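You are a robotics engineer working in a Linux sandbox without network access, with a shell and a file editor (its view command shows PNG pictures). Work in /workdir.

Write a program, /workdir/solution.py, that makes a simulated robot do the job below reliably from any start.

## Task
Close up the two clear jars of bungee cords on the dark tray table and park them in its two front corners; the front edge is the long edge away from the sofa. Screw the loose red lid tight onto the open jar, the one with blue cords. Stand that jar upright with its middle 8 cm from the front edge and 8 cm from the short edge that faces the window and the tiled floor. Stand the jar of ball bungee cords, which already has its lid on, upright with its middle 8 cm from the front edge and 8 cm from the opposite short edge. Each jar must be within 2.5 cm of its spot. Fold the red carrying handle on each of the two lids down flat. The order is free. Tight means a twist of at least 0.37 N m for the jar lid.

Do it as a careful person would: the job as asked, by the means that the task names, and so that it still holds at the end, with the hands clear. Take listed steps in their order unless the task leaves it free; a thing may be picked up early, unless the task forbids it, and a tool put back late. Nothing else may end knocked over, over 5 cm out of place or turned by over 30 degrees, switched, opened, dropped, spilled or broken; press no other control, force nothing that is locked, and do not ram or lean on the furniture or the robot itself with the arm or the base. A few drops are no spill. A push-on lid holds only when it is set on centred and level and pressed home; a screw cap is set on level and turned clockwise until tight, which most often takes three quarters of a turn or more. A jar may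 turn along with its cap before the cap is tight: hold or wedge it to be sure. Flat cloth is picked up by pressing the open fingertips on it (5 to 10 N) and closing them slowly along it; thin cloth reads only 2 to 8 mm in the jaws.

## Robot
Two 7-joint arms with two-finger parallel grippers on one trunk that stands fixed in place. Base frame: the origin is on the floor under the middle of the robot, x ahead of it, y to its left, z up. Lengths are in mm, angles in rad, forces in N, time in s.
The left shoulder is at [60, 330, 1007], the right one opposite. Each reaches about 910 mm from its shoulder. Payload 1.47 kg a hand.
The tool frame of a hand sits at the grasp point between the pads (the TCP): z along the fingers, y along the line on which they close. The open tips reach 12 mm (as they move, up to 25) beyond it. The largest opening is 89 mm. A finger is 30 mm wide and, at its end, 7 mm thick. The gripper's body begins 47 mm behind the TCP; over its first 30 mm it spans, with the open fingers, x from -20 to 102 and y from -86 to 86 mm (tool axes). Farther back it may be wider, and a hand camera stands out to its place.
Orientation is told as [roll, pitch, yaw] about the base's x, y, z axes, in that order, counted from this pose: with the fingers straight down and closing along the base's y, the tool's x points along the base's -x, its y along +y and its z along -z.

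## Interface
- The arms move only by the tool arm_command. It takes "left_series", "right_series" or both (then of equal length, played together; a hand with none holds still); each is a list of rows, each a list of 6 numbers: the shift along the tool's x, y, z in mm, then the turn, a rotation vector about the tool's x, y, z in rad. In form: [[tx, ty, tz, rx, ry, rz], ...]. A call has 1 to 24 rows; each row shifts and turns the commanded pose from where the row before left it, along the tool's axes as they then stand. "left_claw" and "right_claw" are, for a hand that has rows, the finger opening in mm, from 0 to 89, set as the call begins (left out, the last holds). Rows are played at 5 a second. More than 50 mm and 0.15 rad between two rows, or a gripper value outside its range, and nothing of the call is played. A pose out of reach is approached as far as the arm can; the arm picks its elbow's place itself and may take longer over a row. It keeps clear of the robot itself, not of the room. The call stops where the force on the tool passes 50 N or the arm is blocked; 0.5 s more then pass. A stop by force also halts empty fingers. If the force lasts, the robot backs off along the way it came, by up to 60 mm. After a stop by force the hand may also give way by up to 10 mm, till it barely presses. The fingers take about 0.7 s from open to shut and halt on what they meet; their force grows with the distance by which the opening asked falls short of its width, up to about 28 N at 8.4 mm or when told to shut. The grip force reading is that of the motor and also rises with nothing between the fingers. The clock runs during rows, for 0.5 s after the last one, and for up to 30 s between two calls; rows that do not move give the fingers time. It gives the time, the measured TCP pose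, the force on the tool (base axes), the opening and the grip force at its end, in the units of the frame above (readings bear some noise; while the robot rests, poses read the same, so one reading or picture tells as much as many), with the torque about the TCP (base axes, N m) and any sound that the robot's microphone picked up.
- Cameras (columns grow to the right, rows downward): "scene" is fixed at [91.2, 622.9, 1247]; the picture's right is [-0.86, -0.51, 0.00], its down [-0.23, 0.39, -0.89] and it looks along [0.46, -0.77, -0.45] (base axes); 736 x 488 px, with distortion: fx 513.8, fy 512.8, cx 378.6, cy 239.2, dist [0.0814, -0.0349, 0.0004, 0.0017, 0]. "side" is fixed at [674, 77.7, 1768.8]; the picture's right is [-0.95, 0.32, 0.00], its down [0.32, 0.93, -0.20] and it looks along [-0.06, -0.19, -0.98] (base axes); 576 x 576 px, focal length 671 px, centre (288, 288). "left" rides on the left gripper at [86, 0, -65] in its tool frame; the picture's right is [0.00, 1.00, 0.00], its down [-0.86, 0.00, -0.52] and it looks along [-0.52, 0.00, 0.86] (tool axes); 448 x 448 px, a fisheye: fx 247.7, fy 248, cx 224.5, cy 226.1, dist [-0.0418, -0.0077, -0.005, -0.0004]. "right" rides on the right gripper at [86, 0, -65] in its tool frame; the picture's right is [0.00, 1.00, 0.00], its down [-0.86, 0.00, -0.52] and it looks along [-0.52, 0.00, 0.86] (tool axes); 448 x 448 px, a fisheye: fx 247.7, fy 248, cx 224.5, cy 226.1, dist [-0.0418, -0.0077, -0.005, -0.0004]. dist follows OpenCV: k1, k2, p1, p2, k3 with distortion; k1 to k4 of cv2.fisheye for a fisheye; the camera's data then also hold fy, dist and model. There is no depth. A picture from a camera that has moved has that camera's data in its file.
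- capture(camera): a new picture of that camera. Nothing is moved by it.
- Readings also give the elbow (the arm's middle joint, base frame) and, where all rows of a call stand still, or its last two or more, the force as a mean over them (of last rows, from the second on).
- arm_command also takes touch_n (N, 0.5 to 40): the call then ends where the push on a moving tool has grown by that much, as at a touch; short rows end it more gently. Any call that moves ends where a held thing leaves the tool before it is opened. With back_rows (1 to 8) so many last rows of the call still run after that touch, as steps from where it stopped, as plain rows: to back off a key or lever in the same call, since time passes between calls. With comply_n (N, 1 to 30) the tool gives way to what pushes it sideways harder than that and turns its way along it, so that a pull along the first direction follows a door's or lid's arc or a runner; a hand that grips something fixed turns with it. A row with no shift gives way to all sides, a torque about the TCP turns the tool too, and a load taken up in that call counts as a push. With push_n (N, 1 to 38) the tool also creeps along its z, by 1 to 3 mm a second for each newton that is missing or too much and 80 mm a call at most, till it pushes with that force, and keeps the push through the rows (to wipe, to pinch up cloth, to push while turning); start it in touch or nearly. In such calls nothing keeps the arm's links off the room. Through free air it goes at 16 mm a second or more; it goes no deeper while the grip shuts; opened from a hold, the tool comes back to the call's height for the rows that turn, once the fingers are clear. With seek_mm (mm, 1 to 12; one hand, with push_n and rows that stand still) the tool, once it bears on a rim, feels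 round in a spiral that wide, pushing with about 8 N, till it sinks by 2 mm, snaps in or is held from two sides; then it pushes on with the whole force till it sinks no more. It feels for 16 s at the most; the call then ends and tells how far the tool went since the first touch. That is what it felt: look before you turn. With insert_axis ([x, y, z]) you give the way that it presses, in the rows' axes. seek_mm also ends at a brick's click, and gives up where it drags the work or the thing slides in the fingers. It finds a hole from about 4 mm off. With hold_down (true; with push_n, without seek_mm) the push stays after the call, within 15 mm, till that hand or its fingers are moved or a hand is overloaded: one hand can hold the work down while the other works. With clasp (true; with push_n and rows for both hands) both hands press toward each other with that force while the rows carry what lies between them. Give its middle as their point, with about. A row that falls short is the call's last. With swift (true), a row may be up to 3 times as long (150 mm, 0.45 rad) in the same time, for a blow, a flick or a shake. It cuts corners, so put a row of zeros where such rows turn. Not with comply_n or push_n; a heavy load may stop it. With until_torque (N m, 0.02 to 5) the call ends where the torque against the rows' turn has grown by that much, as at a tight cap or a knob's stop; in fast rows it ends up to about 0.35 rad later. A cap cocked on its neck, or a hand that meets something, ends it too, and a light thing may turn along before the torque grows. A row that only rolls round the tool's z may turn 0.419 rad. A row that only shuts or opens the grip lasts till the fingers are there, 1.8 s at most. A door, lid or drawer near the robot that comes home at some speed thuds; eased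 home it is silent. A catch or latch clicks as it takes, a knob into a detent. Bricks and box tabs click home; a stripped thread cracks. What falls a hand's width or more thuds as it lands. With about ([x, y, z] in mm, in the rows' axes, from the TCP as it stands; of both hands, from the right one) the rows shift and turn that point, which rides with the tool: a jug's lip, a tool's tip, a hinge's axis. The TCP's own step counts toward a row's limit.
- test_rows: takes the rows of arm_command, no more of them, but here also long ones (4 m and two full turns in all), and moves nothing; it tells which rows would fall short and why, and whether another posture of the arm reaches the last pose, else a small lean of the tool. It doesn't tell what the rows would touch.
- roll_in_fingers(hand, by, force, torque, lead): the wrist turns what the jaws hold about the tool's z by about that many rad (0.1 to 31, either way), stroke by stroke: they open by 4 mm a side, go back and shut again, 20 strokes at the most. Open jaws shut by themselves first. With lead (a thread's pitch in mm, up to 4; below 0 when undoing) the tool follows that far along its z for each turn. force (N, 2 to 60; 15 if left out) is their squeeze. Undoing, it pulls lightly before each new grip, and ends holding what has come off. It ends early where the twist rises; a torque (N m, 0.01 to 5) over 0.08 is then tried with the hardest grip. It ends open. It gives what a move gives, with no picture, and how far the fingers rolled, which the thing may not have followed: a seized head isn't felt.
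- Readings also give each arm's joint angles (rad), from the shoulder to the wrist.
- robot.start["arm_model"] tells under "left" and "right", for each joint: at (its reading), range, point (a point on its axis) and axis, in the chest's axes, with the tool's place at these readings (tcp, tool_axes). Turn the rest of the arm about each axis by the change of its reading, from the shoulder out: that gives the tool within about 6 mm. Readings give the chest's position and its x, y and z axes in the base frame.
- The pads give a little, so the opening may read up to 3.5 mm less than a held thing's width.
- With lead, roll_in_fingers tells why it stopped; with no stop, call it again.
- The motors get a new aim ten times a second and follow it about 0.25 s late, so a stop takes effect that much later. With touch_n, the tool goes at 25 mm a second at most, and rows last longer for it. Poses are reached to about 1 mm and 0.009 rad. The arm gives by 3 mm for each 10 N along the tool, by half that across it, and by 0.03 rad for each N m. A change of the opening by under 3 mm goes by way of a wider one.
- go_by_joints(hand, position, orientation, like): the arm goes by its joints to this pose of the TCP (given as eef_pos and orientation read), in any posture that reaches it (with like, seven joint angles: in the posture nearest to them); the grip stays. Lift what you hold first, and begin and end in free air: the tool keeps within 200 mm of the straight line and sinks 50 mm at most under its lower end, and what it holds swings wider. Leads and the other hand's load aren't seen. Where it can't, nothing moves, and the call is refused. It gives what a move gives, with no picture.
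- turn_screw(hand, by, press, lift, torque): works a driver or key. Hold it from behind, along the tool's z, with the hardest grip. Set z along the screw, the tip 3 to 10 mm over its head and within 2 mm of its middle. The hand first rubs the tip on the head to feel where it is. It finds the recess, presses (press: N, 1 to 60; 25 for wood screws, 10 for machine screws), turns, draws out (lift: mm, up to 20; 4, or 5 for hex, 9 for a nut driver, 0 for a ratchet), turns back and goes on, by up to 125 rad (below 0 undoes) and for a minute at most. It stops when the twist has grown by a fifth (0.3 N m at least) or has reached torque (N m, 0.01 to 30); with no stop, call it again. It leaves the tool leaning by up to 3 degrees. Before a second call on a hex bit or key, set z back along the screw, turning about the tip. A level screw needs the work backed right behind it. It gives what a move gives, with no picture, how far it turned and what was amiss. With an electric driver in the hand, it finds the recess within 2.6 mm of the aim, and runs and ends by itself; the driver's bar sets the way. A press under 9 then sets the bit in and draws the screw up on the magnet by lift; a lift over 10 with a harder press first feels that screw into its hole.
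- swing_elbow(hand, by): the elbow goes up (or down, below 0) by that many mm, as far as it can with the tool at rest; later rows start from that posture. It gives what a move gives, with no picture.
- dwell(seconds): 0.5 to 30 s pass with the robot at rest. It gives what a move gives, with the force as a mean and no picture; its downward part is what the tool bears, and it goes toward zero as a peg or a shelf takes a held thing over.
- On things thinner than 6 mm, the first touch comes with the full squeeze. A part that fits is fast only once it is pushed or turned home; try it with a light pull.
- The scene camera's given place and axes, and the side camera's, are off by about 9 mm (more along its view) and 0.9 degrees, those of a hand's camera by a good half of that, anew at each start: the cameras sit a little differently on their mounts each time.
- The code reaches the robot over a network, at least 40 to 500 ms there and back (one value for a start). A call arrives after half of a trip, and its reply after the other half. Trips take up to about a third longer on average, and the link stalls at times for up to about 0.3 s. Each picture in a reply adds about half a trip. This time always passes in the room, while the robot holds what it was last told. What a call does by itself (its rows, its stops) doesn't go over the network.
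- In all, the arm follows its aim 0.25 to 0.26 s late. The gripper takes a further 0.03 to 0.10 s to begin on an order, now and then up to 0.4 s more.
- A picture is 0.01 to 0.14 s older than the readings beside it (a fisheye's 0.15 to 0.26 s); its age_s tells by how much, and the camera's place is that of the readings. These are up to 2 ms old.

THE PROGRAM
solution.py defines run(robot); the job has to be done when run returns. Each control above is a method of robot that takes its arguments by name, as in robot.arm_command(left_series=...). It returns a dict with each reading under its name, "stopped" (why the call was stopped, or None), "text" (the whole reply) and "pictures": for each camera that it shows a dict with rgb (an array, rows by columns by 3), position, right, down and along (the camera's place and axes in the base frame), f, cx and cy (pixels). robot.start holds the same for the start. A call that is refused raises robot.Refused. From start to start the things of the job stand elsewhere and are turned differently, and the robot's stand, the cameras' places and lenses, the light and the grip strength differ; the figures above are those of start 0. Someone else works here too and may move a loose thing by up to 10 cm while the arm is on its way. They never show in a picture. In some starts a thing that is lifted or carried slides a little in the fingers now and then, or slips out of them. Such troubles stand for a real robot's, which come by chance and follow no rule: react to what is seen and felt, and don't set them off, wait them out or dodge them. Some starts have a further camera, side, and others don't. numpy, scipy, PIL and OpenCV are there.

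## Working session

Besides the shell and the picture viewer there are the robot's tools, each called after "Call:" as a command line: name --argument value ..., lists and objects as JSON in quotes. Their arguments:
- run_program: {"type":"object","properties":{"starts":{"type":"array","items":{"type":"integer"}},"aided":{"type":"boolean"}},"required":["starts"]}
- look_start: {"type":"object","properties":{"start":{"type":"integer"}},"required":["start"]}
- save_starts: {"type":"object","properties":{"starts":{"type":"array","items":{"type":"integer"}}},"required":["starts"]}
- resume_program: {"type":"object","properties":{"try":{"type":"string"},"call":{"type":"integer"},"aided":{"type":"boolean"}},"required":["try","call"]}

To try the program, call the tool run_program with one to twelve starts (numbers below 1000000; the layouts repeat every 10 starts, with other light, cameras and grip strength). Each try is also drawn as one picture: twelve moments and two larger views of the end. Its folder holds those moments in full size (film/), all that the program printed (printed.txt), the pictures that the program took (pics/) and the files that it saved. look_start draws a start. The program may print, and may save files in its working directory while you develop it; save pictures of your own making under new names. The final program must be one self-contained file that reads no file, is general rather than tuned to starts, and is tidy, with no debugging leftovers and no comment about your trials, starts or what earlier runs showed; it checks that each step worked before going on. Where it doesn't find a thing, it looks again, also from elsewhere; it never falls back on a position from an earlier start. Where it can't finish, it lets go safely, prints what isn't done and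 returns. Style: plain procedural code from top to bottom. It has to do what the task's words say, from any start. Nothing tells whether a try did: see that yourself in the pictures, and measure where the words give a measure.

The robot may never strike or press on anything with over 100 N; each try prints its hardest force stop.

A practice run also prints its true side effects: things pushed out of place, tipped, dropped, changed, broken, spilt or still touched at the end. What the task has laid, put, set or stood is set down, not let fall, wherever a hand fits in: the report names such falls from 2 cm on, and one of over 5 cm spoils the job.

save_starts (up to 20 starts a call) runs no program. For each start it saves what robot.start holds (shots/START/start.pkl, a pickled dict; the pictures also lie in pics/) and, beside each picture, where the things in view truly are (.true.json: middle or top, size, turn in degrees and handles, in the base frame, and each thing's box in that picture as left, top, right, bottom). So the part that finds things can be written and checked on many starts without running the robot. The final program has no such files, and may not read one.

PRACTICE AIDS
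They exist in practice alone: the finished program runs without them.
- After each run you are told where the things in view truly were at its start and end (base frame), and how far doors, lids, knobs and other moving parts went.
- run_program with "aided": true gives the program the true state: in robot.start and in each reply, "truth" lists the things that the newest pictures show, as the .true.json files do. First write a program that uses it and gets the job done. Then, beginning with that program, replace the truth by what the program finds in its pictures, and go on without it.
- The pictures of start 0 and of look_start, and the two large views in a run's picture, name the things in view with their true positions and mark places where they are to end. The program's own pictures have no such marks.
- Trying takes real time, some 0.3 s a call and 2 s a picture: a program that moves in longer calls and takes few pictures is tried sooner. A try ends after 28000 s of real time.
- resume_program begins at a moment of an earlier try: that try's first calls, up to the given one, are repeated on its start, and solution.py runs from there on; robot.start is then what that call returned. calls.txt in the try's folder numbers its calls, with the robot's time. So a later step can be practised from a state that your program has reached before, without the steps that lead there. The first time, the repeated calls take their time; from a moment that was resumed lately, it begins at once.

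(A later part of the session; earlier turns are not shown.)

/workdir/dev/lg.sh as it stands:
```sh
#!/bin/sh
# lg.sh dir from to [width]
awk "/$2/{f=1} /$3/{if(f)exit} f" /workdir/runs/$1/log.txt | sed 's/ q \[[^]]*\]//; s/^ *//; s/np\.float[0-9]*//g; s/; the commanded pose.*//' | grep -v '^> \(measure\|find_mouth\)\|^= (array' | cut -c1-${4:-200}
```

Call:
run_program --starts '[27,29,30,31,32,33,34,35,36,37,38,39]'

```text
start 27: the program ran to its end; ended at 448 s after 229 calls; force stops 0; side effects: none; picture: runs/018_start27/film.png
truly, at the start (base frame, mm): blue-cord bungee jar middle [724.0, 30.0, 767.0], turned -90.0 degrees; tray table top [657.0, 0.0, 660.0], turned -90.0 degrees; blue-cord bungee jar handle middle [686.0, 150.0, 702.0], turned to 90.0 degrees (shut 0.0, open 100.0); ball bungee jar middle [754.0, -150.0, 767.0], turned -90.0 degrees; ball bungee jar handle middle [754.0, -151.0, 899.0], turned to 90.0 degrees (shut 0.0, open 100.0)
truly, at the end (base frame, mm): blue-cord bungee jar middle [535.0, 213.0, 767.0], turned -59.0 degrees; tray table top [657.0, 0.0, 660.0], turned -90.0 degrees; blue-cord bungee jar handle middle [537.0, 192.0, 878.0], turned to -0.0 degrees (shut 0.0, open 100.0); ball bungee jar middle [536.0, -218.0, 767.0], turned -92.0 degrees; ball bungee jar handle middle [557.0, -216.0, 878.0], turned to -0.0 degrees (shut 0.0, open 100.0); jar lid middle [536.0, -218.0, 868.0], turned -92.0 degrees; jar lid middle [535.0, 213.0, 868.0], turned -84.0 degrees; strapped ball bungee bundle middle [537.0, -218.0, 754.0], turned -61.0 degrees; strapped blue-cord bungee bundle middle [535.0, 213.0, 754.0], turned 31.0 degrees
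truly, parts that move: blue-cord bungee jar handle turns from 0 (shut) to 100 (open) degrees: 90 at the start, -0 to 100 on the way, -0 at the end; ball bungee jar handle turns from 0 (shut) to 100 (open) degrees: 90 at the start, -0 to 100 on the way, -0 at the end
Done.
calls 229 pics 37 t 448 cpu 31

start 29: the program ran to its end; ended at 477 s after 236 calls; force stops 0; side effects: none; picture: runs/018_start29/film.png
truly, at the start (base frame, mm): blue-cord bungee jar middle [657.0, -69.0, 767.0], turned -90.0 degrees; tray table top [657.0, -50.0, 660.0], turned -90.0 degrees; blue-cord bungee jar handle middle [619.0, 51.0, 702.0], turned to 90.0 degrees (shut 0.0, open 100.0); ball bungee jar middle [687.0, -249.0, 767.0], turned -90.0 degrees; ball bungee jar handle middle [687.0, -250.0, 899.0], turned to 90.0 degrees (shut 0.0, open 100.0); jar lid middle [687.0, -249.0, 868.0], turned -90.0 degrees
truly, at the end (base frame, mm): blue-cord bungee jar middle [535.0, 164.0, 767.0], turned -46.0 degrees; tray table top [657.0, -50.0, 660.0], turned -90.0 degrees; blue-cord bungee jar handle middle [542.0, 144.0, 878.0], turned to -0.0 degrees (shut 0.0, open 100.0); ball bungee jar middle [534.0, -264.0, 767.0], turned -89.0 degrees; ball bungee jar handle middle [555.0, -261.0, 878.0], turned to -0.0 degrees (shut 0.0, open 100.0); jar lid middle [534.0, -264.0, 868.0], turned -89.0 degrees; jar lid middle [535.0, 164.0, 868.0], turned -70.0 degrees; strapped ball bungee bundle middle [534.0, -264.0, 754.0], turned -59.0 degrees; strapped blue-cord bungee bundle middle [535.0, 164.0, 754.0], turned 44.0 degrees
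truly, parts that move: blue-cord bungee jar handle turns from 0 (shut) to 100 (open) degrees: 90 at the start, -0 to 90 on the way, -0 at the end; ball bungee jar handle turns from 0 (shut) to 100 (open) degrees: 90 at the start, -0 to 90 on the way, -0 at the end
Done.
calls 236 pics 37 t 477 cpu 30

start 30: the program ran to its end; ended at 490 s after 237 calls; force stops 0; side effects: none; picture: runs/018_start30/film.png
truly, at the start (base frame, mm): blue-cord bungee jar middle [768.0, -20.0, 767.0], turned -90.0 degrees; tray table top [657.0, -50.0, 660.0], turned -90.0 degrees; blue-cord bungee jar handle middle [730.0, 100.0, 702.0], turned to 90.0 degrees (shut 0.0, open 100.0); ball bungee jar middle [798.0, -200.0, 767.0], turned -90.0 degrees; ball bungee jar handle middle [798.0, -201.0, 899.0], turned to 90.0 degrees (shut 0.0, open 100.0); jar lid middle [798.0, -200.0, 868.0], turned -90.0 degrees
truly, at the end (base frame, mm): blue-cord bungee jar middle [536.0, 164.0, 767.0], turned -57.0 degrees; tray table top [657.0, -50.0, 660.0], turned -90.0 degrees; blue-cord bungee jar handle middle [538.0, 143.0, 878.0], turned to -0.0 degrees (shut 0.0, open 100.0); ball bungee jar middle [535.0, -267.0, 767.0], turned -92.0 degrees; ball bungee jar handle middle [556.0, -264.0, 878.0], turned to -0.0 degrees (shut 0.0, open 100.0); jar lid middle [535.0, -267.0, 868.0], turned -92.0 degrees; jar lid middle [536.0, 164.0, 868.0], turned -85.0 degrees; strapped ball bungee bundle middle [535.0, -267.0, 754.0], turned -61.0 degrees; strapped blue-cord bungee bundle middle [536.0, 164.0, 754.0], turned 32.0 degrees
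truly, parts that move: blue-cord bungee jar handle turns from 0 (shut) to 100 (open) degrees: 90 at the start, -0 to 90 on the way, -0 at the end; ball bungee jar handle turns from 0 (shut) to 100 (open) degrees: 90 at the start, -0 to 90 on the way, -0 at the end
Done.
calls 237 pics 39 t 490 cpu 31

start 31: the program ran to its end; ended at 419 s after 232 calls; force stops 0; side effects: none; picture: runs/018_start31/film.png
truly, at the start (base frame, mm): blue-cord bungee jar middle [655.0, 80.0, 767.0], turned -90.0 degrees; tray table top [707.0, 50.0, 660.0], turned -90.0 degrees; blue-cord bungee jar handle middle [617.0, 200.0, 702.0], turned to 90.0 degrees (shut 0.0, open 100.0); ball bungee jar middle [685.0, -100.0, 767.0], turned -90.0 degrees; ball bungee jar handle middle [685.0, -101.0, 899.0], turned to 90.0 degrees (shut 0.0, open 100.0); jar lid middle [685.0, -100.0, 868.0], turned -90.0 degrees; strapped ball bungee bundle middle [685.0, -100.0, 754.0], turned -58.0 degrees; strapped blue-cord bungee bundle middle [655.0, 80.0, 754.0], turned -2.0 degrees
truly, at the end (base frame, mm): blue-cord bungee jar middle [585.0, 261.0, 767.0], turned -76.0 degrees; tray table top [707.0, 50.0, 660.0], turned -90.0 degrees; blue-cord bungee jar handle middle [585.0, 240.0, 878.0], turned to -0.0 degrees (shut 0.0, open 100.0); ball bungee jar middle [586.0, -169.0, 767.0], turned -94.0 degrees; ball bungee jar handle middle [607.0, -168.0, 878.0], turned to -0.0 degrees (shut 0.0, open 100.0); jar lid middle [585.0, 261.0, 868.0], turned -90.0 degrees; jar lid middle [586.0, -169.0, 868.0], turned -94.0 degrees; strapped blue-cord bungee bundle middle [585.0, 261.0, 754.0], turned 14.0 degrees; strapped ball bungee bundle middle [586.0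, -169.0, 754.0], turned -63.0 degrees
truly, parts that move: blue-cord bungee jar handle turns from 0 (shut) to 100 (open) degrees: 90 at the start, -0 to 100 on the way, -0 at the end; ball bungee jar handle turns from 0 (shut) to 100 (open) degrees: 90 at the start, -0 to 90 on the way, -0 at the end
Done.
calls 232 pics 37 t 419 cpu 30

start 32: the program ran to its end; ended at 451 s after 227 calls; force stops 0; side effects: none; picture: runs/018_start32/film.png
truly, at the start (base frame, mm): blue-cord bungee jar middle [657.0, 176.0, 767.0], turned -90.0 degrees; tray table top [657.0, 50.0, 660.0], turned -90.0 degrees; blue-cord bungee jar handle middle [619.0, 296.0, 702.0], turned to 90.0 degrees (shut 0.0, open 100.0); ball bungee jar middle [687.0, -4.0, 767.0], turned -90.0 degrees; ball bungee jar handle middle [687.0, -5.0, 899.0], turned to 90.0 degrees (shut 0.0, open 100.0); jar lid middle [687.0, -4.0, 868.0], turned -90.0 degrees; strapped blue-cord bungee bundle middle [657.0, 176.0, 754.0], turned -2.0 degrees
truly, at the end (base frame, mm): blue-cord bungee jar middle [536.0, 264.0, 767.0], turned -77.0 degrees; tray table top [657.0, 50.0, 660.0], turned -90.0 degrees; blue-cord bungee jar handle middle [542.0, 244.0, 878.0], turned to -0.0 degrees (shut 0.0, open 100.0); ball bungee jar middle [537.0, -166.0, 767.0], turned -98.0 degrees; ball bungee jar handle middle [558.0, -166.0, 878.0], turned to -0.0 degrees (shut 0.0, open 100.0); jar lid middle [536.0, 264.0, 868.0], turned -71.0 degrees; jar lid middle [537.0, -166.0, 868.0], turned -98.0 degrees; strapped blue-cord bungee bundle middle [536.0, 264.0, 754.0], turned 13.0 degrees; strapped ball bungee bundle middle [537.0, -166.0, 754.0], turned -68.0 degrees
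truly, parts that move: blue-cord bungee jar handle turns from 0 (shut) to 100 (open) degrees: 90 at the start, -0 to 100 on the way, -0 at the end; ball bungee jar handle turns from 0 (shut) to 100 (open) degrees: 90 at the start, -0 to 90 on the way, -0 at the end
Done.
calls 227 pics 37 t 451 cpu 30

start 33: the program ran to its end; ended at 420 s after 224 calls; force stops 0; side effects: none; picture: runs/018_start33/film.png
truly, at the start (base frame, mm): blue-cord bungee jar middle [707.0, 36.0, 767.0], turned -90.0 degrees; tray table top [707.0, -50.0, 660.0], turned -90.0 degrees; blue-cord bungee jar handle middle [669.0, 156.0, 702.0], turned to 90.0 degrees (shut 0.0, open 100.0); ball bungee jar middle [737.0, -144.0, 767.0], turned -90.0 degrees; ball bungee jar handle middle [737.0, -145.0, 899.0], turned to 90.0 degrees (shut 0.0, open 100.0); jar lid middle [737.0, -144.0, 868.0], turned -90.0 degrees
truly, at the end (base frame, mm): blue-cord bungee jar middle [587.0, 163.0, 767.0], turned -77.0 degrees; tray table top [707.0, -50.0, 660.0], turned -90.0 degrees; blue-cord bungee jar handle middle [594.0, 143.0, 878.0], turned to -0.0 degrees (shut 0.0, open 100.0); ball bungee jar middle [585.0, -267.0, 767.0], turned -97.0 degrees; ball bungee jar handle middle [606.0, -266.0, 878.0], turned to -0.0 degrees (shut 0.0, open 100.0); jar lid middle [585.0, -267.0, 868.0], turned -97.0 degrees; jar lid middle [587.0, 163.0, 868.0], turned -70.0 degrees; strapped ball bungee bundle middle [585.0, -267.0, 754.0], turned -67.0 degrees
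truly, parts that move: blue-cord bungee jar handle turns from 0 (shut) to 100 (open) degrees: 90 at the start, -0 to 90 on the way, -0 at the end; ball bungee jar handle turns from 0 (shut) to 100 (open) degrees: 90 at the start, -0 to 90 on the way, -0 at the end
Done.
calls 224 pics 37 t 420 cpu 32

start 34: the program ran to its end; ended at 601 s after 279 calls; force stops 0; side effects: none; picture: runs/018_start34/film.png
truly, at the start (base frame, mm): blue-cord bungee jar middle [657.0, -44.0, 767.0], turned -90.0 degrees; tray table top [657.0, 0.0, 660.0], turned -90.0 degrees; blue-cord bungee jar handle middle [619.0, 76.0, 702.0], turned to 90.0 degrees (shut 0.0, open 100.0); ball bungee jar middle [687.0, -224.0, 767.0], turned -90.0 degrees; ball bungee jar handle middle [687.0, -225.0, 899.0], turned to 90.0 degrees (shut 0.0, open 100.0); jar lid middle [687.0, -224.0, 868.0], turned -90.0 degrees
truly, at the end (base frame, mm): blue-cord bungee jar middle [539.0, 217.0, 767.0], turned -58.0 degrees; tray table top [657.0, 0.0, 660.0], turned -90.0 degrees; blue-cord bungee jar handle middle [529.0, 199.0, 878.0], turned to -0.0 degrees (shut 0.0, open 100.0); ball bungee jar middle [535.0, -216.0, 767.0], turned -81.0 degrees; ball bungee jar handle middle [555.0, -209.0, 878.0], turned to -0.0 degrees (shut 0.0, open 100.0); jar lid middle [539.0, 217.0, 868.0], turned -117.0 degrees; jar lid middle [535.0, -216.0, 868.0], turned -81.0 degrees; strapped blue-cord bungee bundle middle [539.0, 217.0, 754.0], turned 32.0 degrees; strapped ball bungee bundle middle [535.0, -216.0, 754.0], turned -50.0 degrees
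truly, parts that move: blue-cord bungee jar handle turns from 0 (shut) to 100 (open) degrees: 90 at the start, -0 to 100 on the way, -0 at the end; ball bungee jar handle turns from 0 (shut) to 100 (open) degrees: 90 at the start, -0 to 90 on the way, -0 at the end
Done.
calls 279 pics 42 t 601 cpu 33

start 35: the program ran to its end; ended at 590 s after 272 calls; force stops 0; side effects: none; picture: runs/018_start35/film.png
truly, at the start (base frame, mm): blue-cord bungee jar middle [796.0, -20.0, 767.0], turned -90.0 degrees; tray table top [707.0, -50.0, 660.0], turned -90.0 degrees; blue-cord bungee jar handle middle [758.0, 100.0, 702.0], turned to 90.0 degrees (shut 0.0, open 100.0); ball bungee jar middle [826.0, -200.0, 767.0], turned -90.0 degrees; ball bungee jar handle middle [826.0, -201.0, 899.0], turned to 90.0 degrees (shut 0.0, open 100.0)
truly, at the end (base frame, mm): blue-cord bungee jar middle [585.0, 163.0, 767.0], turned -60.0 degrees; tray table top [707.0, -50.0, 660.0], turned -90.0 degrees; blue-cord bungee jar handle middle [588.0, 142.0, 878.0], turned to -0.0 degrees (shut 0.0, open 100.0); ball bungee jar middle [584.0, -270.0, 767.0], turned -90.0 degrees; ball bungee jar handle middle [604.0, -266.0, 878.0], turned to -0.0 degrees (shut 0.0, open 100.0); jar lid middle [584.0, -270.0, 868.0], turned -90.0 degrees; jar lid middle [585.0, 163.0, 868.0], turned -81.0 degrees; strapped ball bungee bundle middle [584.0, -269.0, 754.0], turned -60.0 degrees
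truly, parts that move: blue-cord bungee jar handle turns from 0 (shut) to 100 (open) degrees: 90 at the start, -0 to 100 on the way, -0 at the end; ball bungee jar handle turns from 0 (shut) to 100 (open) degrees: 90 at the start, -0 to 90 on the way, -0 at the end
Done.
calls 272 pics 42 t 589 cpu 32

start 36: the program ran to its end; ended at 459 s after 238 calls; force stops 0; side effects: none; picture: runs/018_start36/film.png
truly, at the start (base frame, mm): blue-cord bungee jar middle [841.0, 80.0, 767.0], turned -90.0 degrees; tray table top [707.0, 50.0, 660.0], turned -90.0 degrees; blue-cord bungee jar handle middle [803.0, 200.0, 702.0], turned to 90.0 degrees (shut 0.0, open 100.0); ball bungee jar middle [871.0, -100.0, 767.0], turned -90.0 degrees; ball bungee jar handle middle [871.0, -101.0, 899.0], turned to 90.0 degrees (shut 0.0, open 100.0)
truly, at the end (base frame, mm): blue-cord bungee jar middle [584.0, 265.0, 767.0], turned -47.0 degrees; tray table top [707.0, 50.0, 660.0], turned -90.0 degrees; blue-cord bungee jar handle middle [591.0, 245.0, 878.0], turned to -0.0 degrees (shut 0.0, open 100.0); ball bungee jar middle [587.0, -165.0, 767.0], turned -88.0 degrees; ball bungee jar handle middle [607.0, -161.0, 878.0], turned to -0.0 degrees (shut 0.0, open 100.0); jar lid middle [584.0, 265.0, 868.0], turned -70.0 degrees; jar lid middle [587.0, -165.0, 868.0], turned -88.0 degrees; strapped blue-cord bungee bundle middle [584.0, 265.0, 754.0], turned 43.0 degrees
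truly, parts that move: blue-cord bungee jar handle turns from 0 (shut) to 100 (open) degrees: 90 at the start, -0 to 90 on the way, -0 at the end; ball bungee jar handle turns from 0 (shut) to 100 (open) degrees: 90 at the start, -0 to 90 on the way, -0 at the end
Done.
calls 238 pics 39 t 459 cpu 31

start 37: the program ran to its end; ended at 487 s after 229 calls; force stops 0; side effects: none; picture: runs/018_start37/film.png
truly, at the start (base frame, mm): blue-cord bungee jar middle [724.0, 30.0, 767.0], turned -90.0 degrees; tray table top [657.0, 0.0, 660.0], turned -90.0 degrees; blue-cord bungee jar handle middle [686.0, 150.0, 702.0], turned to 90.0 degrees (shut 0.0, open 100.0); ball bungee jar middle [754.0, -150.0, 767.0], turned -90.0 degrees; ball bungee jar handle middle [754.0, -151.0, 899.0], turned to 90.0 degrees (shut 0.0, open 100.0)
truly, at the end (base frame, mm): blue-cord bungee jar middle [535.0, 213.0, 767.0], turned -58.0 degrees; tray table top [657.0, 0.0, 660.0], turned -90.0 degrees; blue-cord bungee jar handle middle [537.0, 192.0, 878.0], turned to -0.0 degrees (shut 0.0, open 100.0); ball bungee jar middle [535.0, -216.0, 767.0], turned -90.0 degrees; ball bungee jar handle middle [556.0, -213.0, 878.0], turned to -0.0 degrees (shut 0.0, open 100.0); jar lid middle [535.0, -216.0, 868.0], turned -90.0 degrees; jar lid middle [535.0, 213.0, 868.0], turned -82.0 degrees; strapped ball bungee bundle middle [535.0, -216.0, 754.0], turned -60.0 degrees; strapped blue-cord bungee bundle middle [535.0, 213.0, 754.0], turned 32.0 degrees
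truly, parts that move: blue-cord bungee jar handle turns from 0 (shut) to 100 (open) degrees: 90 at the start, -0 to 100 on the way, -0 at the end; ball bungee jar handle turns from 0 (shut) to 100 (open) degrees: 90 at the start, -0 to 90 on the way, -0 at the end
Done.
calls 229 pics 37 t 487 cpu 30

start 38: the program ran to its end; ended at 443 s after 230 calls; force stops 0; side effects: none; picture: runs/018_start38/film.png
truly, at the start (base frame, mm): blue-cord bungee jar middle [719.0, -20.0, 767.0], turned -90.0 degrees; tray table top [657.0, -50.0, 660.0], turned -90.0 degrees; blue-cord bungee jar handle middle [681.0, 100.0, 702.0], turned to 90.0 degrees (shut 0.0, open 100.0); ball bungee jar middle [749.0, -200.0, 767.0], turned -90.0 degrees; ball bungee jar handle middle [749.0, -201.0, 899.0], turned to 90.0 degrees (shut 0.0, open 100.0)
truly, at the end (base frame, mm): blue-cord bungee jar middle [540.0, 170.0, 767.0], turned -60.0 degrees; tray table top [657.0, -50.0, 660.0], turned -90.0 degrees; blue-cord bungee jar handle middle [540.0, 149.0, 878.0], turned to -0.0 degrees (shut 0.0, open 100.0); ball bungee jar middle [533.0, -264.0, 767.0], turned -92.0 degrees; ball bungee jar handle middle [554.0, -262.0, 878.0], turned to -0.0 degrees (shut 0.0, open 100.0); jar lid middle [534.0, -264.0, 868.0], turned -92.0 degrees; jar lid middle [540.0, 170.0, 868.0], turned -88.0 degrees; strapped ball bungee bundle middle [533.0, -264.0, 754.0], turned -62.0 degrees; strapped blue-cord bungee bundle middle [540.0, 170.0, 754.0], turned 29.0 degrees
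truly, parts that move: blue-cord bungee jar handle turns from 0 (shut) to 100 (open) degrees: 90 at the start, -0 to 100 on the way, -0 at the end; ball bungee jar handle turns from 0 (shut) to 100 (open) degrees: 90 at the start, -0 to 100 on the way, -0 at the end
Done.
calls 230 pics 37 t 443 cpu 31

start 39: the program ran to its end; ended at 412 s after 231 calls; force stops 0; side effects: none; picture: runs/018_start39/film.png
truly, at the start (base frame, mm): blue-cord bungee jar middle [657.0, -69.0, 767.0], turned -90.0 degrees; tray table top [657.0, -50.0, 660.0], turned -90.0 degrees; blue-cord bungee jar handle middle [619.0, 51.0, 702.0], turned to 90.0 degrees (shut 0.0, open 100.0); ball bungee jar middle [687.0, -249.0, 767.0], turned -90.0 degrees; ball bungee jar handle middle [687.0, -250.0, 899.0], turned to 90.0 degrees (shut 0.0, open 100.0); jar lid middle [687.0, -249.0, 868.0], turned -90.0 degrees; strapped ball bungee bundle middle [687.0, -249.0, 754.0], turned -58.0 degrees; strapped blue-cord bungee bundle middle [657.0, -69.0, 754.0], turned -2.0 degrees
truly, at the end (base frame, mm): blue-cord bungee jar middle [535.0, 164.0, 767.0], turned -46.0 degrees; tray table top [657.0, -50.0, 660.0], turned -90.0 degrees; blue-cord bungee jar handle middle [541.0, 144.0, 878.0], turned to -0.0 degrees (shut 0.0, open 100.0); ball bungee jar middle [533.0, -268.0, 767.0], turned -90.0 degrees; ball bungee jar handle middle [553.0, -264.0, 878.0], turned to -0.0 degrees (shut 0.0, open 100.0); jar lid middle [533.0, -268.0, 868.0], turned -90.0 degrees; jar lid middle [535.0, 164.0, 868.0], turned -71.0 degrees; strapped ball bungee bundle middle [533.0, -268.0, 754.0], turned -59.0 degrees; strapped blue-cord bungee bundle middle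 [535.0, 164.0, 754.0], turned 43.0 degrees
truly, parts that move: blue-cord bungee jar handle turns from 0 (shut) to 100 (open) degrees: 90 at the start, -0 to 90 on the way, -0 at the end; ball bungee jar handle turns from 0 (shut) to 100 (open) degrees: 90 at the start, -0 to 100 on the way, -0 at the end
Done.
calls 231 pics 37 t 412 cpu 31
```

```bash
cd /workdir/dev; cp ../solution.py v018.py; python3 sm.py 018
```

```text
start27 seeks 1 strokes 3 [0.5, 0.44, 0.61] push FTFT Fmax 4 #162 mouth min 0.77 [657.5  -3.5 658.6   0. ] grips 2 1
start29 seeks 5 strokes 3 [0.49, 0.48, 0.69] push TT Fmax 6 #84 mouth min 0.76 [655.8 -52.5 659.   -0. ] grips 2 1
      #221 go_by_joints REFUSED it found no way there; nothing moved
start30 seeks 1 strokes 3 [0.52, 0.54, 0.65] push TT Fmax 4 #144 mouth min 0.77 [656.8 -53.2 658.3  -0. ] grips 2 2
start31 seeks 2 strokes 3 [0.43, 0.38, 0.57] push FTT Fmax 6 #77 mouth min 0.80 [707.2  47.5 657.8   0. ] grips 2 1
start32 seeks 2 strokes 3 [0.51, 0.54, 0.64] push FTT Fmax 4 #52 mouth min 0.80 [656.8  47.8 657.7  -0. ] grips 2 1
start33 seeks 2 strokes 3 [0.48, 0.56, 0.58] push TT Fmax 4 #162 mouth min 0.80 [704.5 -53.2 657.3  -0. ] grips 2 1
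start34 seeks 4 strokes 3 [0.56, 0.48, 0.66] push FTT Fmax 18 #182 mouth min 0.77 [658.2  -2.8 659.7  -0. ] grips 3 1
start35 seeks 3 strokes 3 [0.56, 0.48, 0.6] push FTTT Fmax 7 #94 mouth min 0.72 [705.8 -54.  658.1   0. ] grips 2 2
start36 seeks 2 strokes 3 [0.38, 0.45, 0.58] push TT Fmax 4 #178 mouth min 0.79 [706.8  47.8 659.7  -0. ] grips 2 2
start37 seeks 1 strokes 3 [0.53, 0.48, 0.62] push FTT Fmax 4 #168 mouth min 0.72 [656.   -1.5 658.6   0. ] grips 2 1
start38 seeks 1 strokes 3 [0.49, 0.49, 0.64] push FTFT Fmax 4 #165 mouth min 0.74 [657.5 -52.2 659.5  -0. ] grips 2 1
start39 seeks 1 strokes 3 [0.39, 0.56, 0.63] push TFT Fmax 4 #131 mouth min 0.76 [656.  -53.  659.4  -0. ] grips 2 1
```

View /workdir/runs/018_start34/film.png

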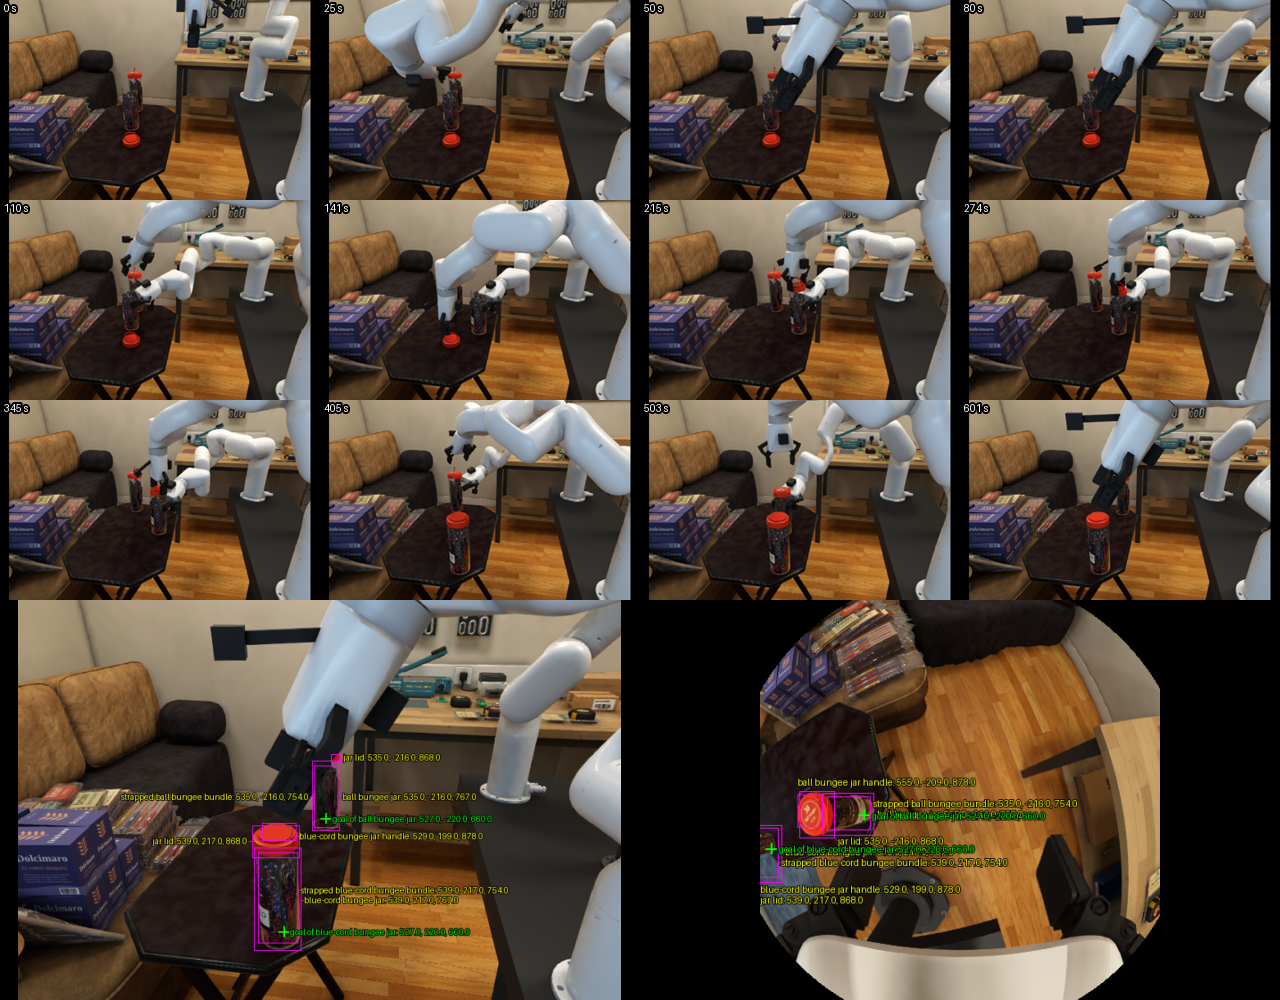

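```bash
cd /workdir/dev; ./lg.sh 018_start34 '#172 ' '#205 ' 210; echo ------; ./lg.sh 018_start29 '> seat_lid' '> tighten_lid' 230 | tail -22; echo -----; grep -h seek_mm ../runs/018_start3[45]/log.txt | sed 's/ q \[[^]]*\]//' | cut -c1-330
```

```text
#172 t408 arm r 3  [685.8, -227.0, 799.0] F [0.2, -0.7, 0.5] Tz 0.01 w 88.3 
#174 cap 27 left 
= [ 687.1 -224.7  659.7]
#175 t412 arm r 5 {'right_claw': 0.0} [685.4, -226.6, 799.2] F [-0.1, -0.1, 0.7] Tz 0.01 w 68.6 
#176 t414 arm l 2  [657.0, -198.4, 996.6] F [0.5, 0.0, 0.1] Tz 0.01 w 88.5 
#177 t417 go_ l 0  [449.5, 450.2, 1079.5] F [-0.1, 0.7, -0.4] Tz 0.03 w 88.5 
> carry_jar right
#178 t419 arm r 3  [685.3, -227.8, 811.4] F [-0.6, 0.5, -3.7] Tz 0.01 w 68.6 
#179 t423 arm r 18  [587.2, -4.7, 814.9] F [0.2, -2.2, 4.9] Tz 0.0 w 68.8 
#180 t424 arm r 1  [589.1, -4.1, 814.9] F [1.4, -2.5, 9.3] Tz -0.02 w 68.6 
#181 t425 arm r 1  [588.1, -4.3, 814.9] F [2.7, -1.2, 14.9] Tz -0.04 w 68.6 
#182 t426 arm r 1  [589.4, -4.7, 814.4] F [3.1, -2.5, 17.6] Tz -0.01 w 68.6 
#183 t428 arm r 15 {'touch_n': 2.0} [588.6, -4.6, 813.5] F [0.0, -0.5, -1.5] Tz -0.01 w 67.0 stopped in row 3 (right hand): the force on the tool changed by as much as was asked
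#184 t430 arm r 5 {'right_claw': 81.0} [589.4, -4.6, 814.7] F [0.0, -0.5, 1.0] Tz 0.0 w 81.3 
#185 t432 arm r 5 {'right_claw': 0.0} [589.5, -5.1, 814.8] F [0.0, -0.7, 2.8] Tz 0.0 w 66.8 
> sight left the jar of ball cords
#186 t436 arm l 12  [553.9, 17.2, 960.8] F [-0.8, -0.3, -0.9] Tz 0.01 w 88.5 
#188 cap 28 left 
= [587.9 -10.4 659.7]
> fold_handle left the jar of ball cords
> see_handle left the jar of ball cords
#189 t441 arm l 10  [592.3, -8.3, 927.0] F [-0.1, -0.2, 0.0] Tz 0.03 w 88.5 
#190 t443 arm l 1  [586.8, -10.5, 924.7] F [-0.5, -1.0, 0.6] Tz 0.0 w 88.5 
#191 t444 arm l 3  [586.9, -9.8, 880.0] F [-0.9, 0.5, 0.1] Tz 0.02 w 88.5 
#193 cap 29 left 
#194 t449 arm l 7  [586.9, -10.6, 880.9] F [1.5, 0.3, -0.3] Tz 0.02 w 88.5 
#196 cap 30 left 
#197 t453 arm l 7  [586.5, -11.0, 880.7] F [-0.4, -0.3, 1.3] Tz 0.01 w 88.5 
#199 cap 31 left 
#200 t457 arm l 2  [587.5, -9.7, 948.3] F [0.2, -0.4, -0.4] Tz 0.01 w 88.5 
= ((0.6981317007977318), (1.5707963267948966))
> push_handle left the jar of ball cords 0.6981317007977318
#201 t460 arm l 5 {'left_claw': 0.0} [588.0, -9.7, 949.5] F [-0.3, 0.2, 0.2] Tz 0.01 w 0.0 
#202 t463 arm l 11  [567.7, -30.2, 946.9] F [-0.6, -0.9, 0.1] Tz 0.04 w 0.0 
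#203 t464 arm l 4  [565.2, -28.2, 915.2] F [-1.4, -0.6, -0.3] Tz 0.01 w 0.0 
#204 t470 arm l 24 {'touch_n': 2.0} [602.4, 2.9, 916.1] F [0.3, 0.3, 0.4] Tz -0.01 w 0.0 
------
= [618.2  50.3 659. ]
#67 t120 arm l 1  [617.5, 49.5, 723.9] F [-0.4, -0.1, 0.0] Tz 0.05 w 88.7 
#68 t122 arm l 9 {'touch_n': 4.0} [616.8, 50.3, 680.0] F [0.9, -0.6, 0.8] Tz 0.05 w 88.7 
#69 t124 arm l 5 {'left_claw': 0.0} [616.5, 50.6, 679.9] F [-0.2, 0.1, -0.4] Tz 0.01 w 76.1 
#70 t126 arm l 10  [617.1, 51.6, 953.2] F [-0.9, 0.0, 0.3] Tz -0.02 w 76.1 
#71 t129 arm l 7  [515.0, -87.3, 935.0] F [-0.1, -0.7, -0.3] Tz 0.01 w 76.1 
#72 t131 arm l 3  [514.6, -86.9, 901.3] F [-0.6, 0.1, 0.3] Tz 0.02 w 76.1 
#73 t148 arm l 4 {'push_n': 8.0, 'seek_mm': 7.0} [528.5, -82.7, 894.7] F [-2.5, 0.2, 7.7] Tz -0.06 w 76.1 
#74 t149 arm l 2  [529.6, -79.4, 895.9] F [0.5, 0.3, -0.1] Tz -0.01 w 76.1 
#75 t150 arm l 3  [514.5, -86.3, 901.8] F [0.5, 0.1, -0.7] Tz 0.01 w 76.1 
#76 t168 arm l 4 {'push_n': 8.0, 'seek_mm': 7.0} [523.5, -83.9, 894.9] F [-6.4, -3.3, 8.5] Tz -0.12 w 76.1 
#77 t169 arm l 2  [523.8, -82.0, 895.8] F [-3.0, -4.3, -0.2] Tz -0.09 w 76.1 
#78 t170 arm l 1  [517.8, -82.5, 899.4] F [-0.1, -0.1, 0.2] Tz 0.03 w 76.1 
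#79 t171 arm l 1  [514.5, -87.0, 902.1] F [0.1, 0.8, -0.4] Tz -0.02 w 76.1 
#80 t188 arm l 4 {'push_n': 8.0, 'seek_mm': 7.0} [513.7, -82.1, 894.6] F [-2.5, -2.8, 8.5] Tz -0.06 w 76.1 
#81 t189 arm l 2  [515.3, -77.9, 894.8] F [0.1, 0.1, 0.1] Tz -0.02 w 76.1 
#82 t190 arm l 3  [514.3, -86.5, 900.5] F [0.1, 0.2, -0.3] Tz 0.0 w 76.1 
#83 t208 arm l 4 {'push_n': 8.0, 'seek_mm': 7.0} [521.0, -84.6, 894.6] F [-7.8, -1.4, 9.5] Tz -0.14 w 76.1 
#84 t209 arm l 2  [521.9, -83.1, 895.2] F [-5.3, -3.2, 1.7] Tz -0.05 w 76.1 
#85 t210 arm l 2  [518.3, -82.9, 900.6] F [0.2, 0.0, -0.9] Tz -0.01 w 76.1 
#86 t211 arm l 1  [515.0, -86.0, 901.1] F [-0.1, -0.4, 0.5] Tz -0.04 w 76.1 
#87 t222 arm l 4 {'push_n': 8.0, 'seek_mm': 7.0} [514.8, -83.3, 881.0] F [-0.3, -0.3, 0.8] Tz -0.04 w 76.1 stopped in row 4 (left hand): it sank and bears again, or is held from two sides
-----
  #73 t172 arm l 4 {'push_n': 8.0, 'seek_mm': 7.0} [524.7, -31.3, 893.0] F [-8.3, -3.6, 9.5] Tz -0.13 w 76.2 
  #77 t194 arm l 4 {'push_n': 8.0, 'seek_mm': 7.0} [519.4, -28.5, 896.6] F [-3.1, -6.7, 7.5] Tz -0.1 w 76.2 
  #81 t215 arm l 4 {'push_n': 8.0, 'seek_mm': 7.0} [526.8, -33.9, 896.4] F [-8.3, 2.1, 9.8] Tz -0.12 w 76.2 
  #85 t231 arm l 4 {'push_n': 8.0, 'seek_mm': 7.0} [518.6, -31.8, 882.0] F [0.0, 0.0, 0.9] Tz -0.02 w 76.2 stopped in row 4 (left hand): it sank and bears again, or is held from two sides; the commanded pose is now the measured one
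  #89 t199 arm l 4 {'push_n': 8.0, 'seek_mm': 7.0} [602.5, 18.3, 893.3] F [-3.5, 1.4, 7.5] Tz -0.01 w 73.5 
  #93 t220 arm l 4 {'push_n': 8.0, 'seek_mm': 7.0} [604.2, 21.0, 893.6] F [-6.9, -3.0, 7.4] Tz -0.19 w 73.5 
  #97 t238 arm l 4 {'push_n': 8.0, 'seek_mm': 7.0} [600.5, 19.3, 879.5] F [0.0, 0.5, 1.2] Tz -0.02 w 73.5 stopped in row 4 (left hand): it sank and bears again, or is held from two sides; the commanded pose is now the measured one
```

```bash
cd /workdir/dev; ./lg.sh 018_start34 '#205 ' 'zzz' 190 | head -100; ls ../runs/018_start34/pics | tail -20
```

```text
#205 t471 arm l 1 {'touch_n': 2.0} [604.4, 5.3, 915.8] F [-0.1, 0.0, -0.6] Tz -0.01 w 0.0 
#206 t473 arm l 4  [608.9, 6.5, 923.6] F [-0.6, 0.0, -1.2] Tz -0.01 w 0.0 
#207 t477 arm l 18 {'push_n': 4.0} [609.3, 5.8, 903.5] F [0.5, 0.2, 4.5] Tz 0.01 w 0.0 
#208 t478 arm l 3  [607.9, 7.6, 944.3] F [0.1, -0.5, -0.2] Tz -0.03 w 0.0 
= True
> see_handle left the jar of ball cords 0.6981317007977318
#209 t481 arm l 5 {'left_claw': 89.0} [608.8, 7.5, 944.6] F [-0.4, -0.3, -0.4] Tz 0.01 w 88.9 
#210 t482 arm l 2  [608.7, 7.6, 953.6] F [0.2, -0.6, 0.8] Tz -0.03 w 88.9 
#211 t486 arm l 16  [588.5, -9.4, 927.6] F [-0.1, -1.6, 0.2] Tz 0.0 w 88.9 
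#212 t487 arm l 1  [587.4, -10.5, 925.5] F [0.7, 0.1, 0.6] Tz 0.04 w 88.9 
#213 t489 arm l 3  [588.5, -11.8, 880.2] F [-0.5, 0.1, -0.4] Tz -0.01 w 88.9 
#215 cap 32 left 
#216 t493 arm l 7  [587.3, -10.6, 879.8] F [0.1, 0.7, -0.5] Tz -0.01 w 88.9 
#218 cap 33 left 
#219 t497 arm l 7  [588.1, -10.4, 880.9] F [-0.7, -0.3, -0.6] Tz -0.01 w 88.9 
#221 cap 34 left 
#222 t500 arm l 2  [587.9, -9.7, 949.3] F [-0.1, -0.3, 0.2] Tz -0.02 w 88.9 
= ((0.0), 0.0)
> park_jar the jar of ball cords
#223 t503 arm l 3  [586.2, -9.5, 996.3] F [-0.5, 0.5, -0.9] Tz 0.03 w 88.9 
#224 t505 go_ l 0  [449.9, 449.9, 1079.5] F [0.4, 0.5, -0.1] Tz 0.0 w 88.9 
> carry_jar right
#225 t507 arm r 3  [588.5, -5.5, 825.0] F [-0.7, -0.7, -2.4] Tz 0.01 w 66.8 
#226 t511 arm r 16  [534.6, -218.2, 814.5] F [-0.3, 1.2, 3.7] Tz 0.05 w 66.8 
#227 t512 arm r 1  [533.7, -218.7, 814.3] F [1.1, 2.8, 6.8] Tz -0.03 w 66.8 
#228 t514 arm r 1  [534.6, -219.0, 814.5] F [1.8, 1.0, 11.5] Tz -0.03 w 66.8 
#229 t515 arm r 1  [533.5, -219.5, 814.2] F [2.6, 1.9, 14.6] Tz -0.05 w 66.8 
#230 t516 arm r 15 {'touch_n': 2.0} [533.6, -220.0, 814.3] F [-0.5, 0.5, 0.6] Tz 0.03 w 66.8 stopped in row 2 (right hand): the force on the tool changed by as much as was asked
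> let_go right
#231 t517 arm r 19 {'touch_n': 2.0} [533.5, -220.0, 814.3] F [0.4, 0.1, 0.3] Tz 0.0 w 66.8 stopped in row 3 (right hand): the force on the tool changed by as much as was asked
#232 t519 arm r 5 {'right_claw': 89.0} [533.5, -219.9, 814.3] F [-0.2, -0.2, 0.7] Tz 0.02 w 88.9 
#233 t521 arm r 7  [473.4, -297.3, 820.1] F [-0.5, -0.2, -0.3] Tz -0.02 w 88.9 
#234 t524 arm r 9  [474.7, -298.5, 1062.2] F [-1.3, -0.1, -0.9] Tz -0.01 w 88.9 
#235 t527 go_ r 0  [450.7, -450.0, 1080.0] F [0.2, 1.3, -0.1] Tz 0.01 w 88.9 
> sight right the jar of ball cords
#236 t529 arm r 7  [495.1, -224.2, 959.7] F [-0.4, 0.2, 0.2] Tz -0.01 w 88.9 
#238 cap 35 right 
= [ 528.8 -226.4  659.7]
> grip_jar the jar of ball cords
#239 t533 arm r 2  [494.7, -225.2, 996.4] F [1.7, -0.8, 0.7] Tz 0.03 w 88.9 
#240 t534 go_ r 0  [449.9, -450.1, 1079.9] F [-0.1, 0.5, 0.7] Tz -0.03 w 88.9 
#241 t538 go_ l 0  [529.1, -117.7, 1059.5] F [-0.3, -0.5, -0.4] Tz -0.02 w 88.9 
#242 t541 arm l 9  [528.9, -120.1, 797.9] F [0.5, -0.1, -0.8] Tz 0.03 w 88.9 
#243 t544 arm r 7  [489.7, -234.8, 957.9] F [0.3, -0.2, 0.5] Tz -0.03 w 88.9 
#245 cap 36 right 
= [ 528.9 -226.5  659.7]
#246 t547 arm l 1  [529.0, -143.2, 801.0] F [-0.9, 0.0, -0.2] Tz 0.02 w 88.9 
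#247 t548 arm l 3  [528.2, -161.7, 799.1] F [0.1, 0.4, 1.0] Tz 0.0 w 88.9 
#248 t549 arm l 1  [528.7, -164.0, 800.1] F [0.4, 0.2, 0.5] Tz 0.01 w 88.9 
#250 cap 37 right 
= [ 529.  -226.5  659.7]
#251 t553 arm l 4  [529.2, -198.1, 799.1] F [0.2, 0.1, -0.3] Tz -0.03 w 88.9 
#253 cap 38 right 
= [ 528.9 -226.6  659.7]
#254 t556 arm l 3  [528.8, -224.4, 800.6] F [0.7, 0.1, -0.2] Tz -0.04 w 88.9 
#256 cap 39 right 
= [ 528.8 -226.6  659.7]
#257 t561 arm l 5 {'left_claw': 0.0} [529.0, -224.0, 800.8] F [-0.5, 0.4, 1.0] Tz 0.02 w 68.9 
#258 t562 arm r 3  [489.6, -233.6, 997.0] F [0.1, -0.3, -0.1] Tz 0.0 w 88.9 
#259 t564 go_ r 0  [449.8, -450.4, 1079.0] F [-0.2, 0.1, -0.6] Tz -0.01 w 88.9 
> carry_jar left
#260 t566 arm l 3  [528.9, -224.0, 812.5] F [-1.1, -0.4, -3.7] Tz -0.02 w 68.9 
#261 t567 arm l 1  [535.3, -214.5, 811.8] F [-0.1, -0.2, -3.1] Tz 0.02 w 68.5 
#262 t570 arm l 15 {'touch_n': 2.0} [535.3, -213.6, 801.2] F [-0.1, -0.4, -2.6] Tz 0.03 w 68.5 stopped in row 9 (left hand): the force on the tool changed by as much as was asked
> let_go left
#263 t572 arm l 5 {'left_claw': 89.0} [535.3, -213.6, 801.2] F [-0.5, 0.0, 0.4] Tz 0.01 w 88.8 
#264 t575 arm l 7  [533.9, -117.7, 804.5] F [0.1, -1.2, -0.3] Tz -0.02 w 88.8 
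#265 t578 arm l 10  [533.6, -116.8, 1063.2] F [0.7, 0.0, -0.4] Tz 0.01 w 88.8 
#266 t581 go_ l 0  [449.6, 450.3, 1079.4] F [0.6, -0.2, 0.0] Tz 0.02 w 88.8 
> sight right the jar of ball cords
#267 t584 arm r 7  [495.1, -227.5, 958.1] F [-0.2, -1.1, 0.2] Tz 0.01 w 88.9 
#269 cap 40 right 
= [ 535.2 -215.3  659.7]
> sight left the jar of blue cords
#270 t588 arm l 7  [499.7, 224.9, 961.1] F [-0.6, -0.6, 0.6] Tz 0.03 w 88.8 
#272 cap 41 left 
= [539.  215.9 659.7]
#273 t592 arm l 2  [499.5, 224.5, 995.3] F [0.0, 0.1, -0.1] Tz 0.02 w 88.8 
#274 t594 go_ l 0  [450.2, 449.2, 1078.9] F [-0.1, -0.1, 0.5] Tz 0.01 w 88.8 
> sight right the jar of ball cords
#275 t595 arm r 2  [496.1, -224.4, 961.1] F [0.0, -0.3, -0.6] Tz -0.01 w 88.9 
#277 cap 42 right 
= [ 535.4 -215.2  659.7]
#278 t600 arm r 2  [494.9, -224.1, 996.7] F [1.1, 0.3, 0.2] Tz -0.04 w 88.9 
#279 t601 go_ r 0  [450.2, -450.6, 1079.6] F [0.1, 0.5, -0.7] Tz 0.03 w 88.9 
> clear_hands
> let_go right
> let_go left
255_left.json
255_left.png
258_left.json
258_left.png
277_right.json
277_right.png
284_right.json
284_right.png
289_right.json
289_right.png
292_right.json
292_right.png
295_right.json
295_right.png
309_right.json
309_right.png
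312_left.json
312_left.png
318_right.json
318_right.png
```

```bash
cd /workdir/runs; for d in 018_start*; do echo $d $(grep -h "^ *table" $d/log.txt | sed 's/array//g; s/ \+/ /g' | cut -c1-150); done; echo; for d in 017_start* 018_start*; do echo $d $(awk '/> carry_jar/{f=1;printf "|";next} /> /{f=0} f&&/ arm /{match($0,/\[[^]]*\] F \[[^]]*\]/); s=substr($0,RSTART,RLENGTH); gsub(/[][,F]/,"",s); split(s,a," "); printf " %d/%.0f", a[3], a[6]}' $d/log.txt); done
```

```text
018_start27 table [657.5 -3.5 658.6 0. ] [([724.2, 28.6, 658.6]), ([ 753.8, -151.1, 658.6]), ([686.7, 150.1, 658.6])]
018_start29 table [655.8 -52.5 659. -0. ] [([656.9, -69.8, 659. ]), ([ 686.2, -249.9, 659. ]), ([619.3, 50.7, 659. ])]
018_start30 table [656.8 -53.2 658.3 -0. ] [([768.1, -20.5, 658.3]), ([ 797.5, -200.9, 658.3]), ([730.8, 99.4, 658.3])]
018_start31 table [707.2 47.5 657.8 0. ] [([655. , 80.7, 657.8]), ([ 685. , -100.4, 657.8]), ([617.9, 201.2, 657.8])]
018_start32 table [656.8 47.8 657.7 -0. ] [([656.3, 176.1, 657.7]), ([686.6, -4.3, 657.7]), ([619.5, 296.6, 657.7])]
018_start33 table [704.5 -53.2 657.3 -0. ] [([704.9, 35.9, 657.3]), ([ 736.3, -145. , 657.3]), ([668. , 156.3, 657.3])]
018_start34 table [658.2 -2.8 659.7 -0. ] [([657.4, -44.2, 659.7]), ([ 687.3, -224.7, 659.7]), ([621.2, 76.3, 659.7])]
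018_start35 table [705.8 -54. 658.1 0. ] [([795.8, -20.9, 658.1]), ([ 825.2, -201.2, 658.1]), ([758.3, 99.2, 658.1])]
018_start36 table [706.8 47.8 659.7 -0. ] [([840.3, 78.8, 659.7]), ([ 870.1, -100.9, 659.7]), ([804. , 199.9, 659.7])]
018_start37 table [656. -1.5 658.6 0. ] [([723. , 30.4, 658.6]), ([ 753.9, -150.2, 658.6]), ([686.2, 150.8, 658.6])]
018_start38 table [657.5 -52.2 659.5 -0. ] [([719.4, -20.9, 659.5]), ([ 749. , -200.6, 659.5]), ([682.4, 99.7, 659.5])]
018_start39 table [656. -53. 659.4 -0. ] [([656.2, -69.5, 659.4]), ([ 686.2, -249.6, 659.4]), ([619.5, 51.1, 659.4])]

017_start20 | 809/-4 810/-4 798/-1 797/-0 798/0| 809/-3 810/-4 810/-4 798/-2| 809/-3 810/-4 797/-4 797/1 797/-0| 809/-4 811/-3 797/-2
017_start21 | 809/-3 808/-3 797/-1 797/0 797/1| 809/-3 809/-3 810/-4 810/-4 797/-3| 809/-2 813/-2 808/-3 810/-3 799/-2 799/-1 800/0| 811/-3 810/-3 800/-3
017_start22 | 810/-4 810/-3 798/-1 798/-0 798/-1| 809/-3 811/2 811/1| 809/-3 809/-3 800/-3 800/0 801/4| 811/-4 811/-3 801/-2
017_start23 | 809/-3 808/-2 798/-1 798/0 798/-0| 809/-3 810/-4 798/-2| 809/-3 808/-3 798/-4 798/1 798/0| 809/-3 810/-3 798/-0
017_start24 | 811/-3 809/-3 812/-2 800/-0 799/-0 800/-0| 811/-3 811/-3 802/0| 811/-3 811/-3 800/-3 800/-0 800/3| 812/-3 811/-3 810/-4 800/-3
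017_start25 | 809/-3 811/-4 797/-3 797/0 797/-1| 809/-4 810/-3 797/-3| 809/-3 809/-3 797/-2 797/-0 797/0| 808/-4 809/-3 797/-2
017_start26 | 811/-3 811/-3 801/0 801/0 801/0| 813/-3 811/-3 801/-3| 810/-3 813/-3 810/-4 800/-2 800/0 800/0| 812/-3 812/-3 801/-3
017_start28 | 809/-3 812/4 812/7 812/9 812/11 811/-1 812/-0 812/-0| 824/-2 813/1 812/6 812/9 812/11 812/1| 810/-3 810/-3 798/-4 799/0 799/-1| 810/-3 809/-3 799/-3
018_start27 | 809/-3 811/-2 798/-2 798/0 798/0| 811/-3 810/-4 798/-3| 809/-4 812/-4 799/-1 799/1 799/1| 810/-3 810/-3 799/-2
018_start29 | 810/-2 811/-2 799/-0 799/-1 799/-1| 812/-4 810/-3 799/-3| 811/-3 810/-2 800/-3 800/-1 800/0| 811/-3 809/-3 800/-0
018_start30 | 809/-3 810/-3 797/-3 798/0 798/0| 810/-2 810/-4 798/-2| 810/-3 811/-3 798/-3 798/0 798/-1| 810/-3 809/-4 798/-3
018_start31 | 809/-3 808/-3 797/-1 797/-1 798/-1| 809/-3 811/-3 809/-3 798/-3| 807/-4 812/-4 808/-4 797/-3 797/0 797/-0| 810/-3 811/-3 809/-4 798/-3
018_start32 | 808/-4 810/-3 797/-1 797/0 797/-0| 809/-3 810/-3 797/-3| 809/-3 809/-4 797/-4 797/-0 798/-0| 809/-2 809/-3 798/-3
018_start33 | 809/-4 809/-2 798/-1 797/-0 798/-0| 809/-3 809/-4 798/-3| 808/-4 809/-4 797/-1 797/0 797/0| 808/-4 809/-2 798/-4
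018_start34 | 810/-4 812/-4 799/-1 799/1 799/-0| 810/-3 811/-2 799/-3| 811/-4 814/5 814/9 814/15 814/18 813/-2 814/1 814/3| 825/-2 814/4 814/7 814/12 814/15 814/1| 812/-4 811/-3 801/-3
018_start35 | 810/-3 809/-3 798/-3 798/0 798/-0| 810/-2 810/-3 798/-3| 807/-3 811/-4 797/-3 797/1 797/1| 810/3 810/3 810/4 810/1
018_start36 | 810/-4 813/-2 811/-3 800/-2 800/0 800/0| 812/-3 811/-3 800/-2| 811/-4 811/-3 800/-4 800/0 800/0| 812/-3 811/-3 800/-1
018_start37 | 809/-2 811/-3 809/-3 798/-3 798/-0 798/0| 809/-3 811/-4 798/-1| 810/-3 810/-4 798/-3 798/0 798/0| 810/-3 809/-4 799/-3
018_start38 | 811/-2 811/-2 800/-3 800/0 801/-0| 812/-3 812/-4 808/-1| 810/-2 813/-4 800/-3 800/1 800/0| 811/-3 811/-4 800/-1
018_start39 | 810/-3 810/-3 798/-2 798/0 798/0| 809/-3 812/-4 798/-1| 810/-2 810/-3 799/-2 799/0 799/0| 811/-3 810/-4 810/-2 799/-0
```

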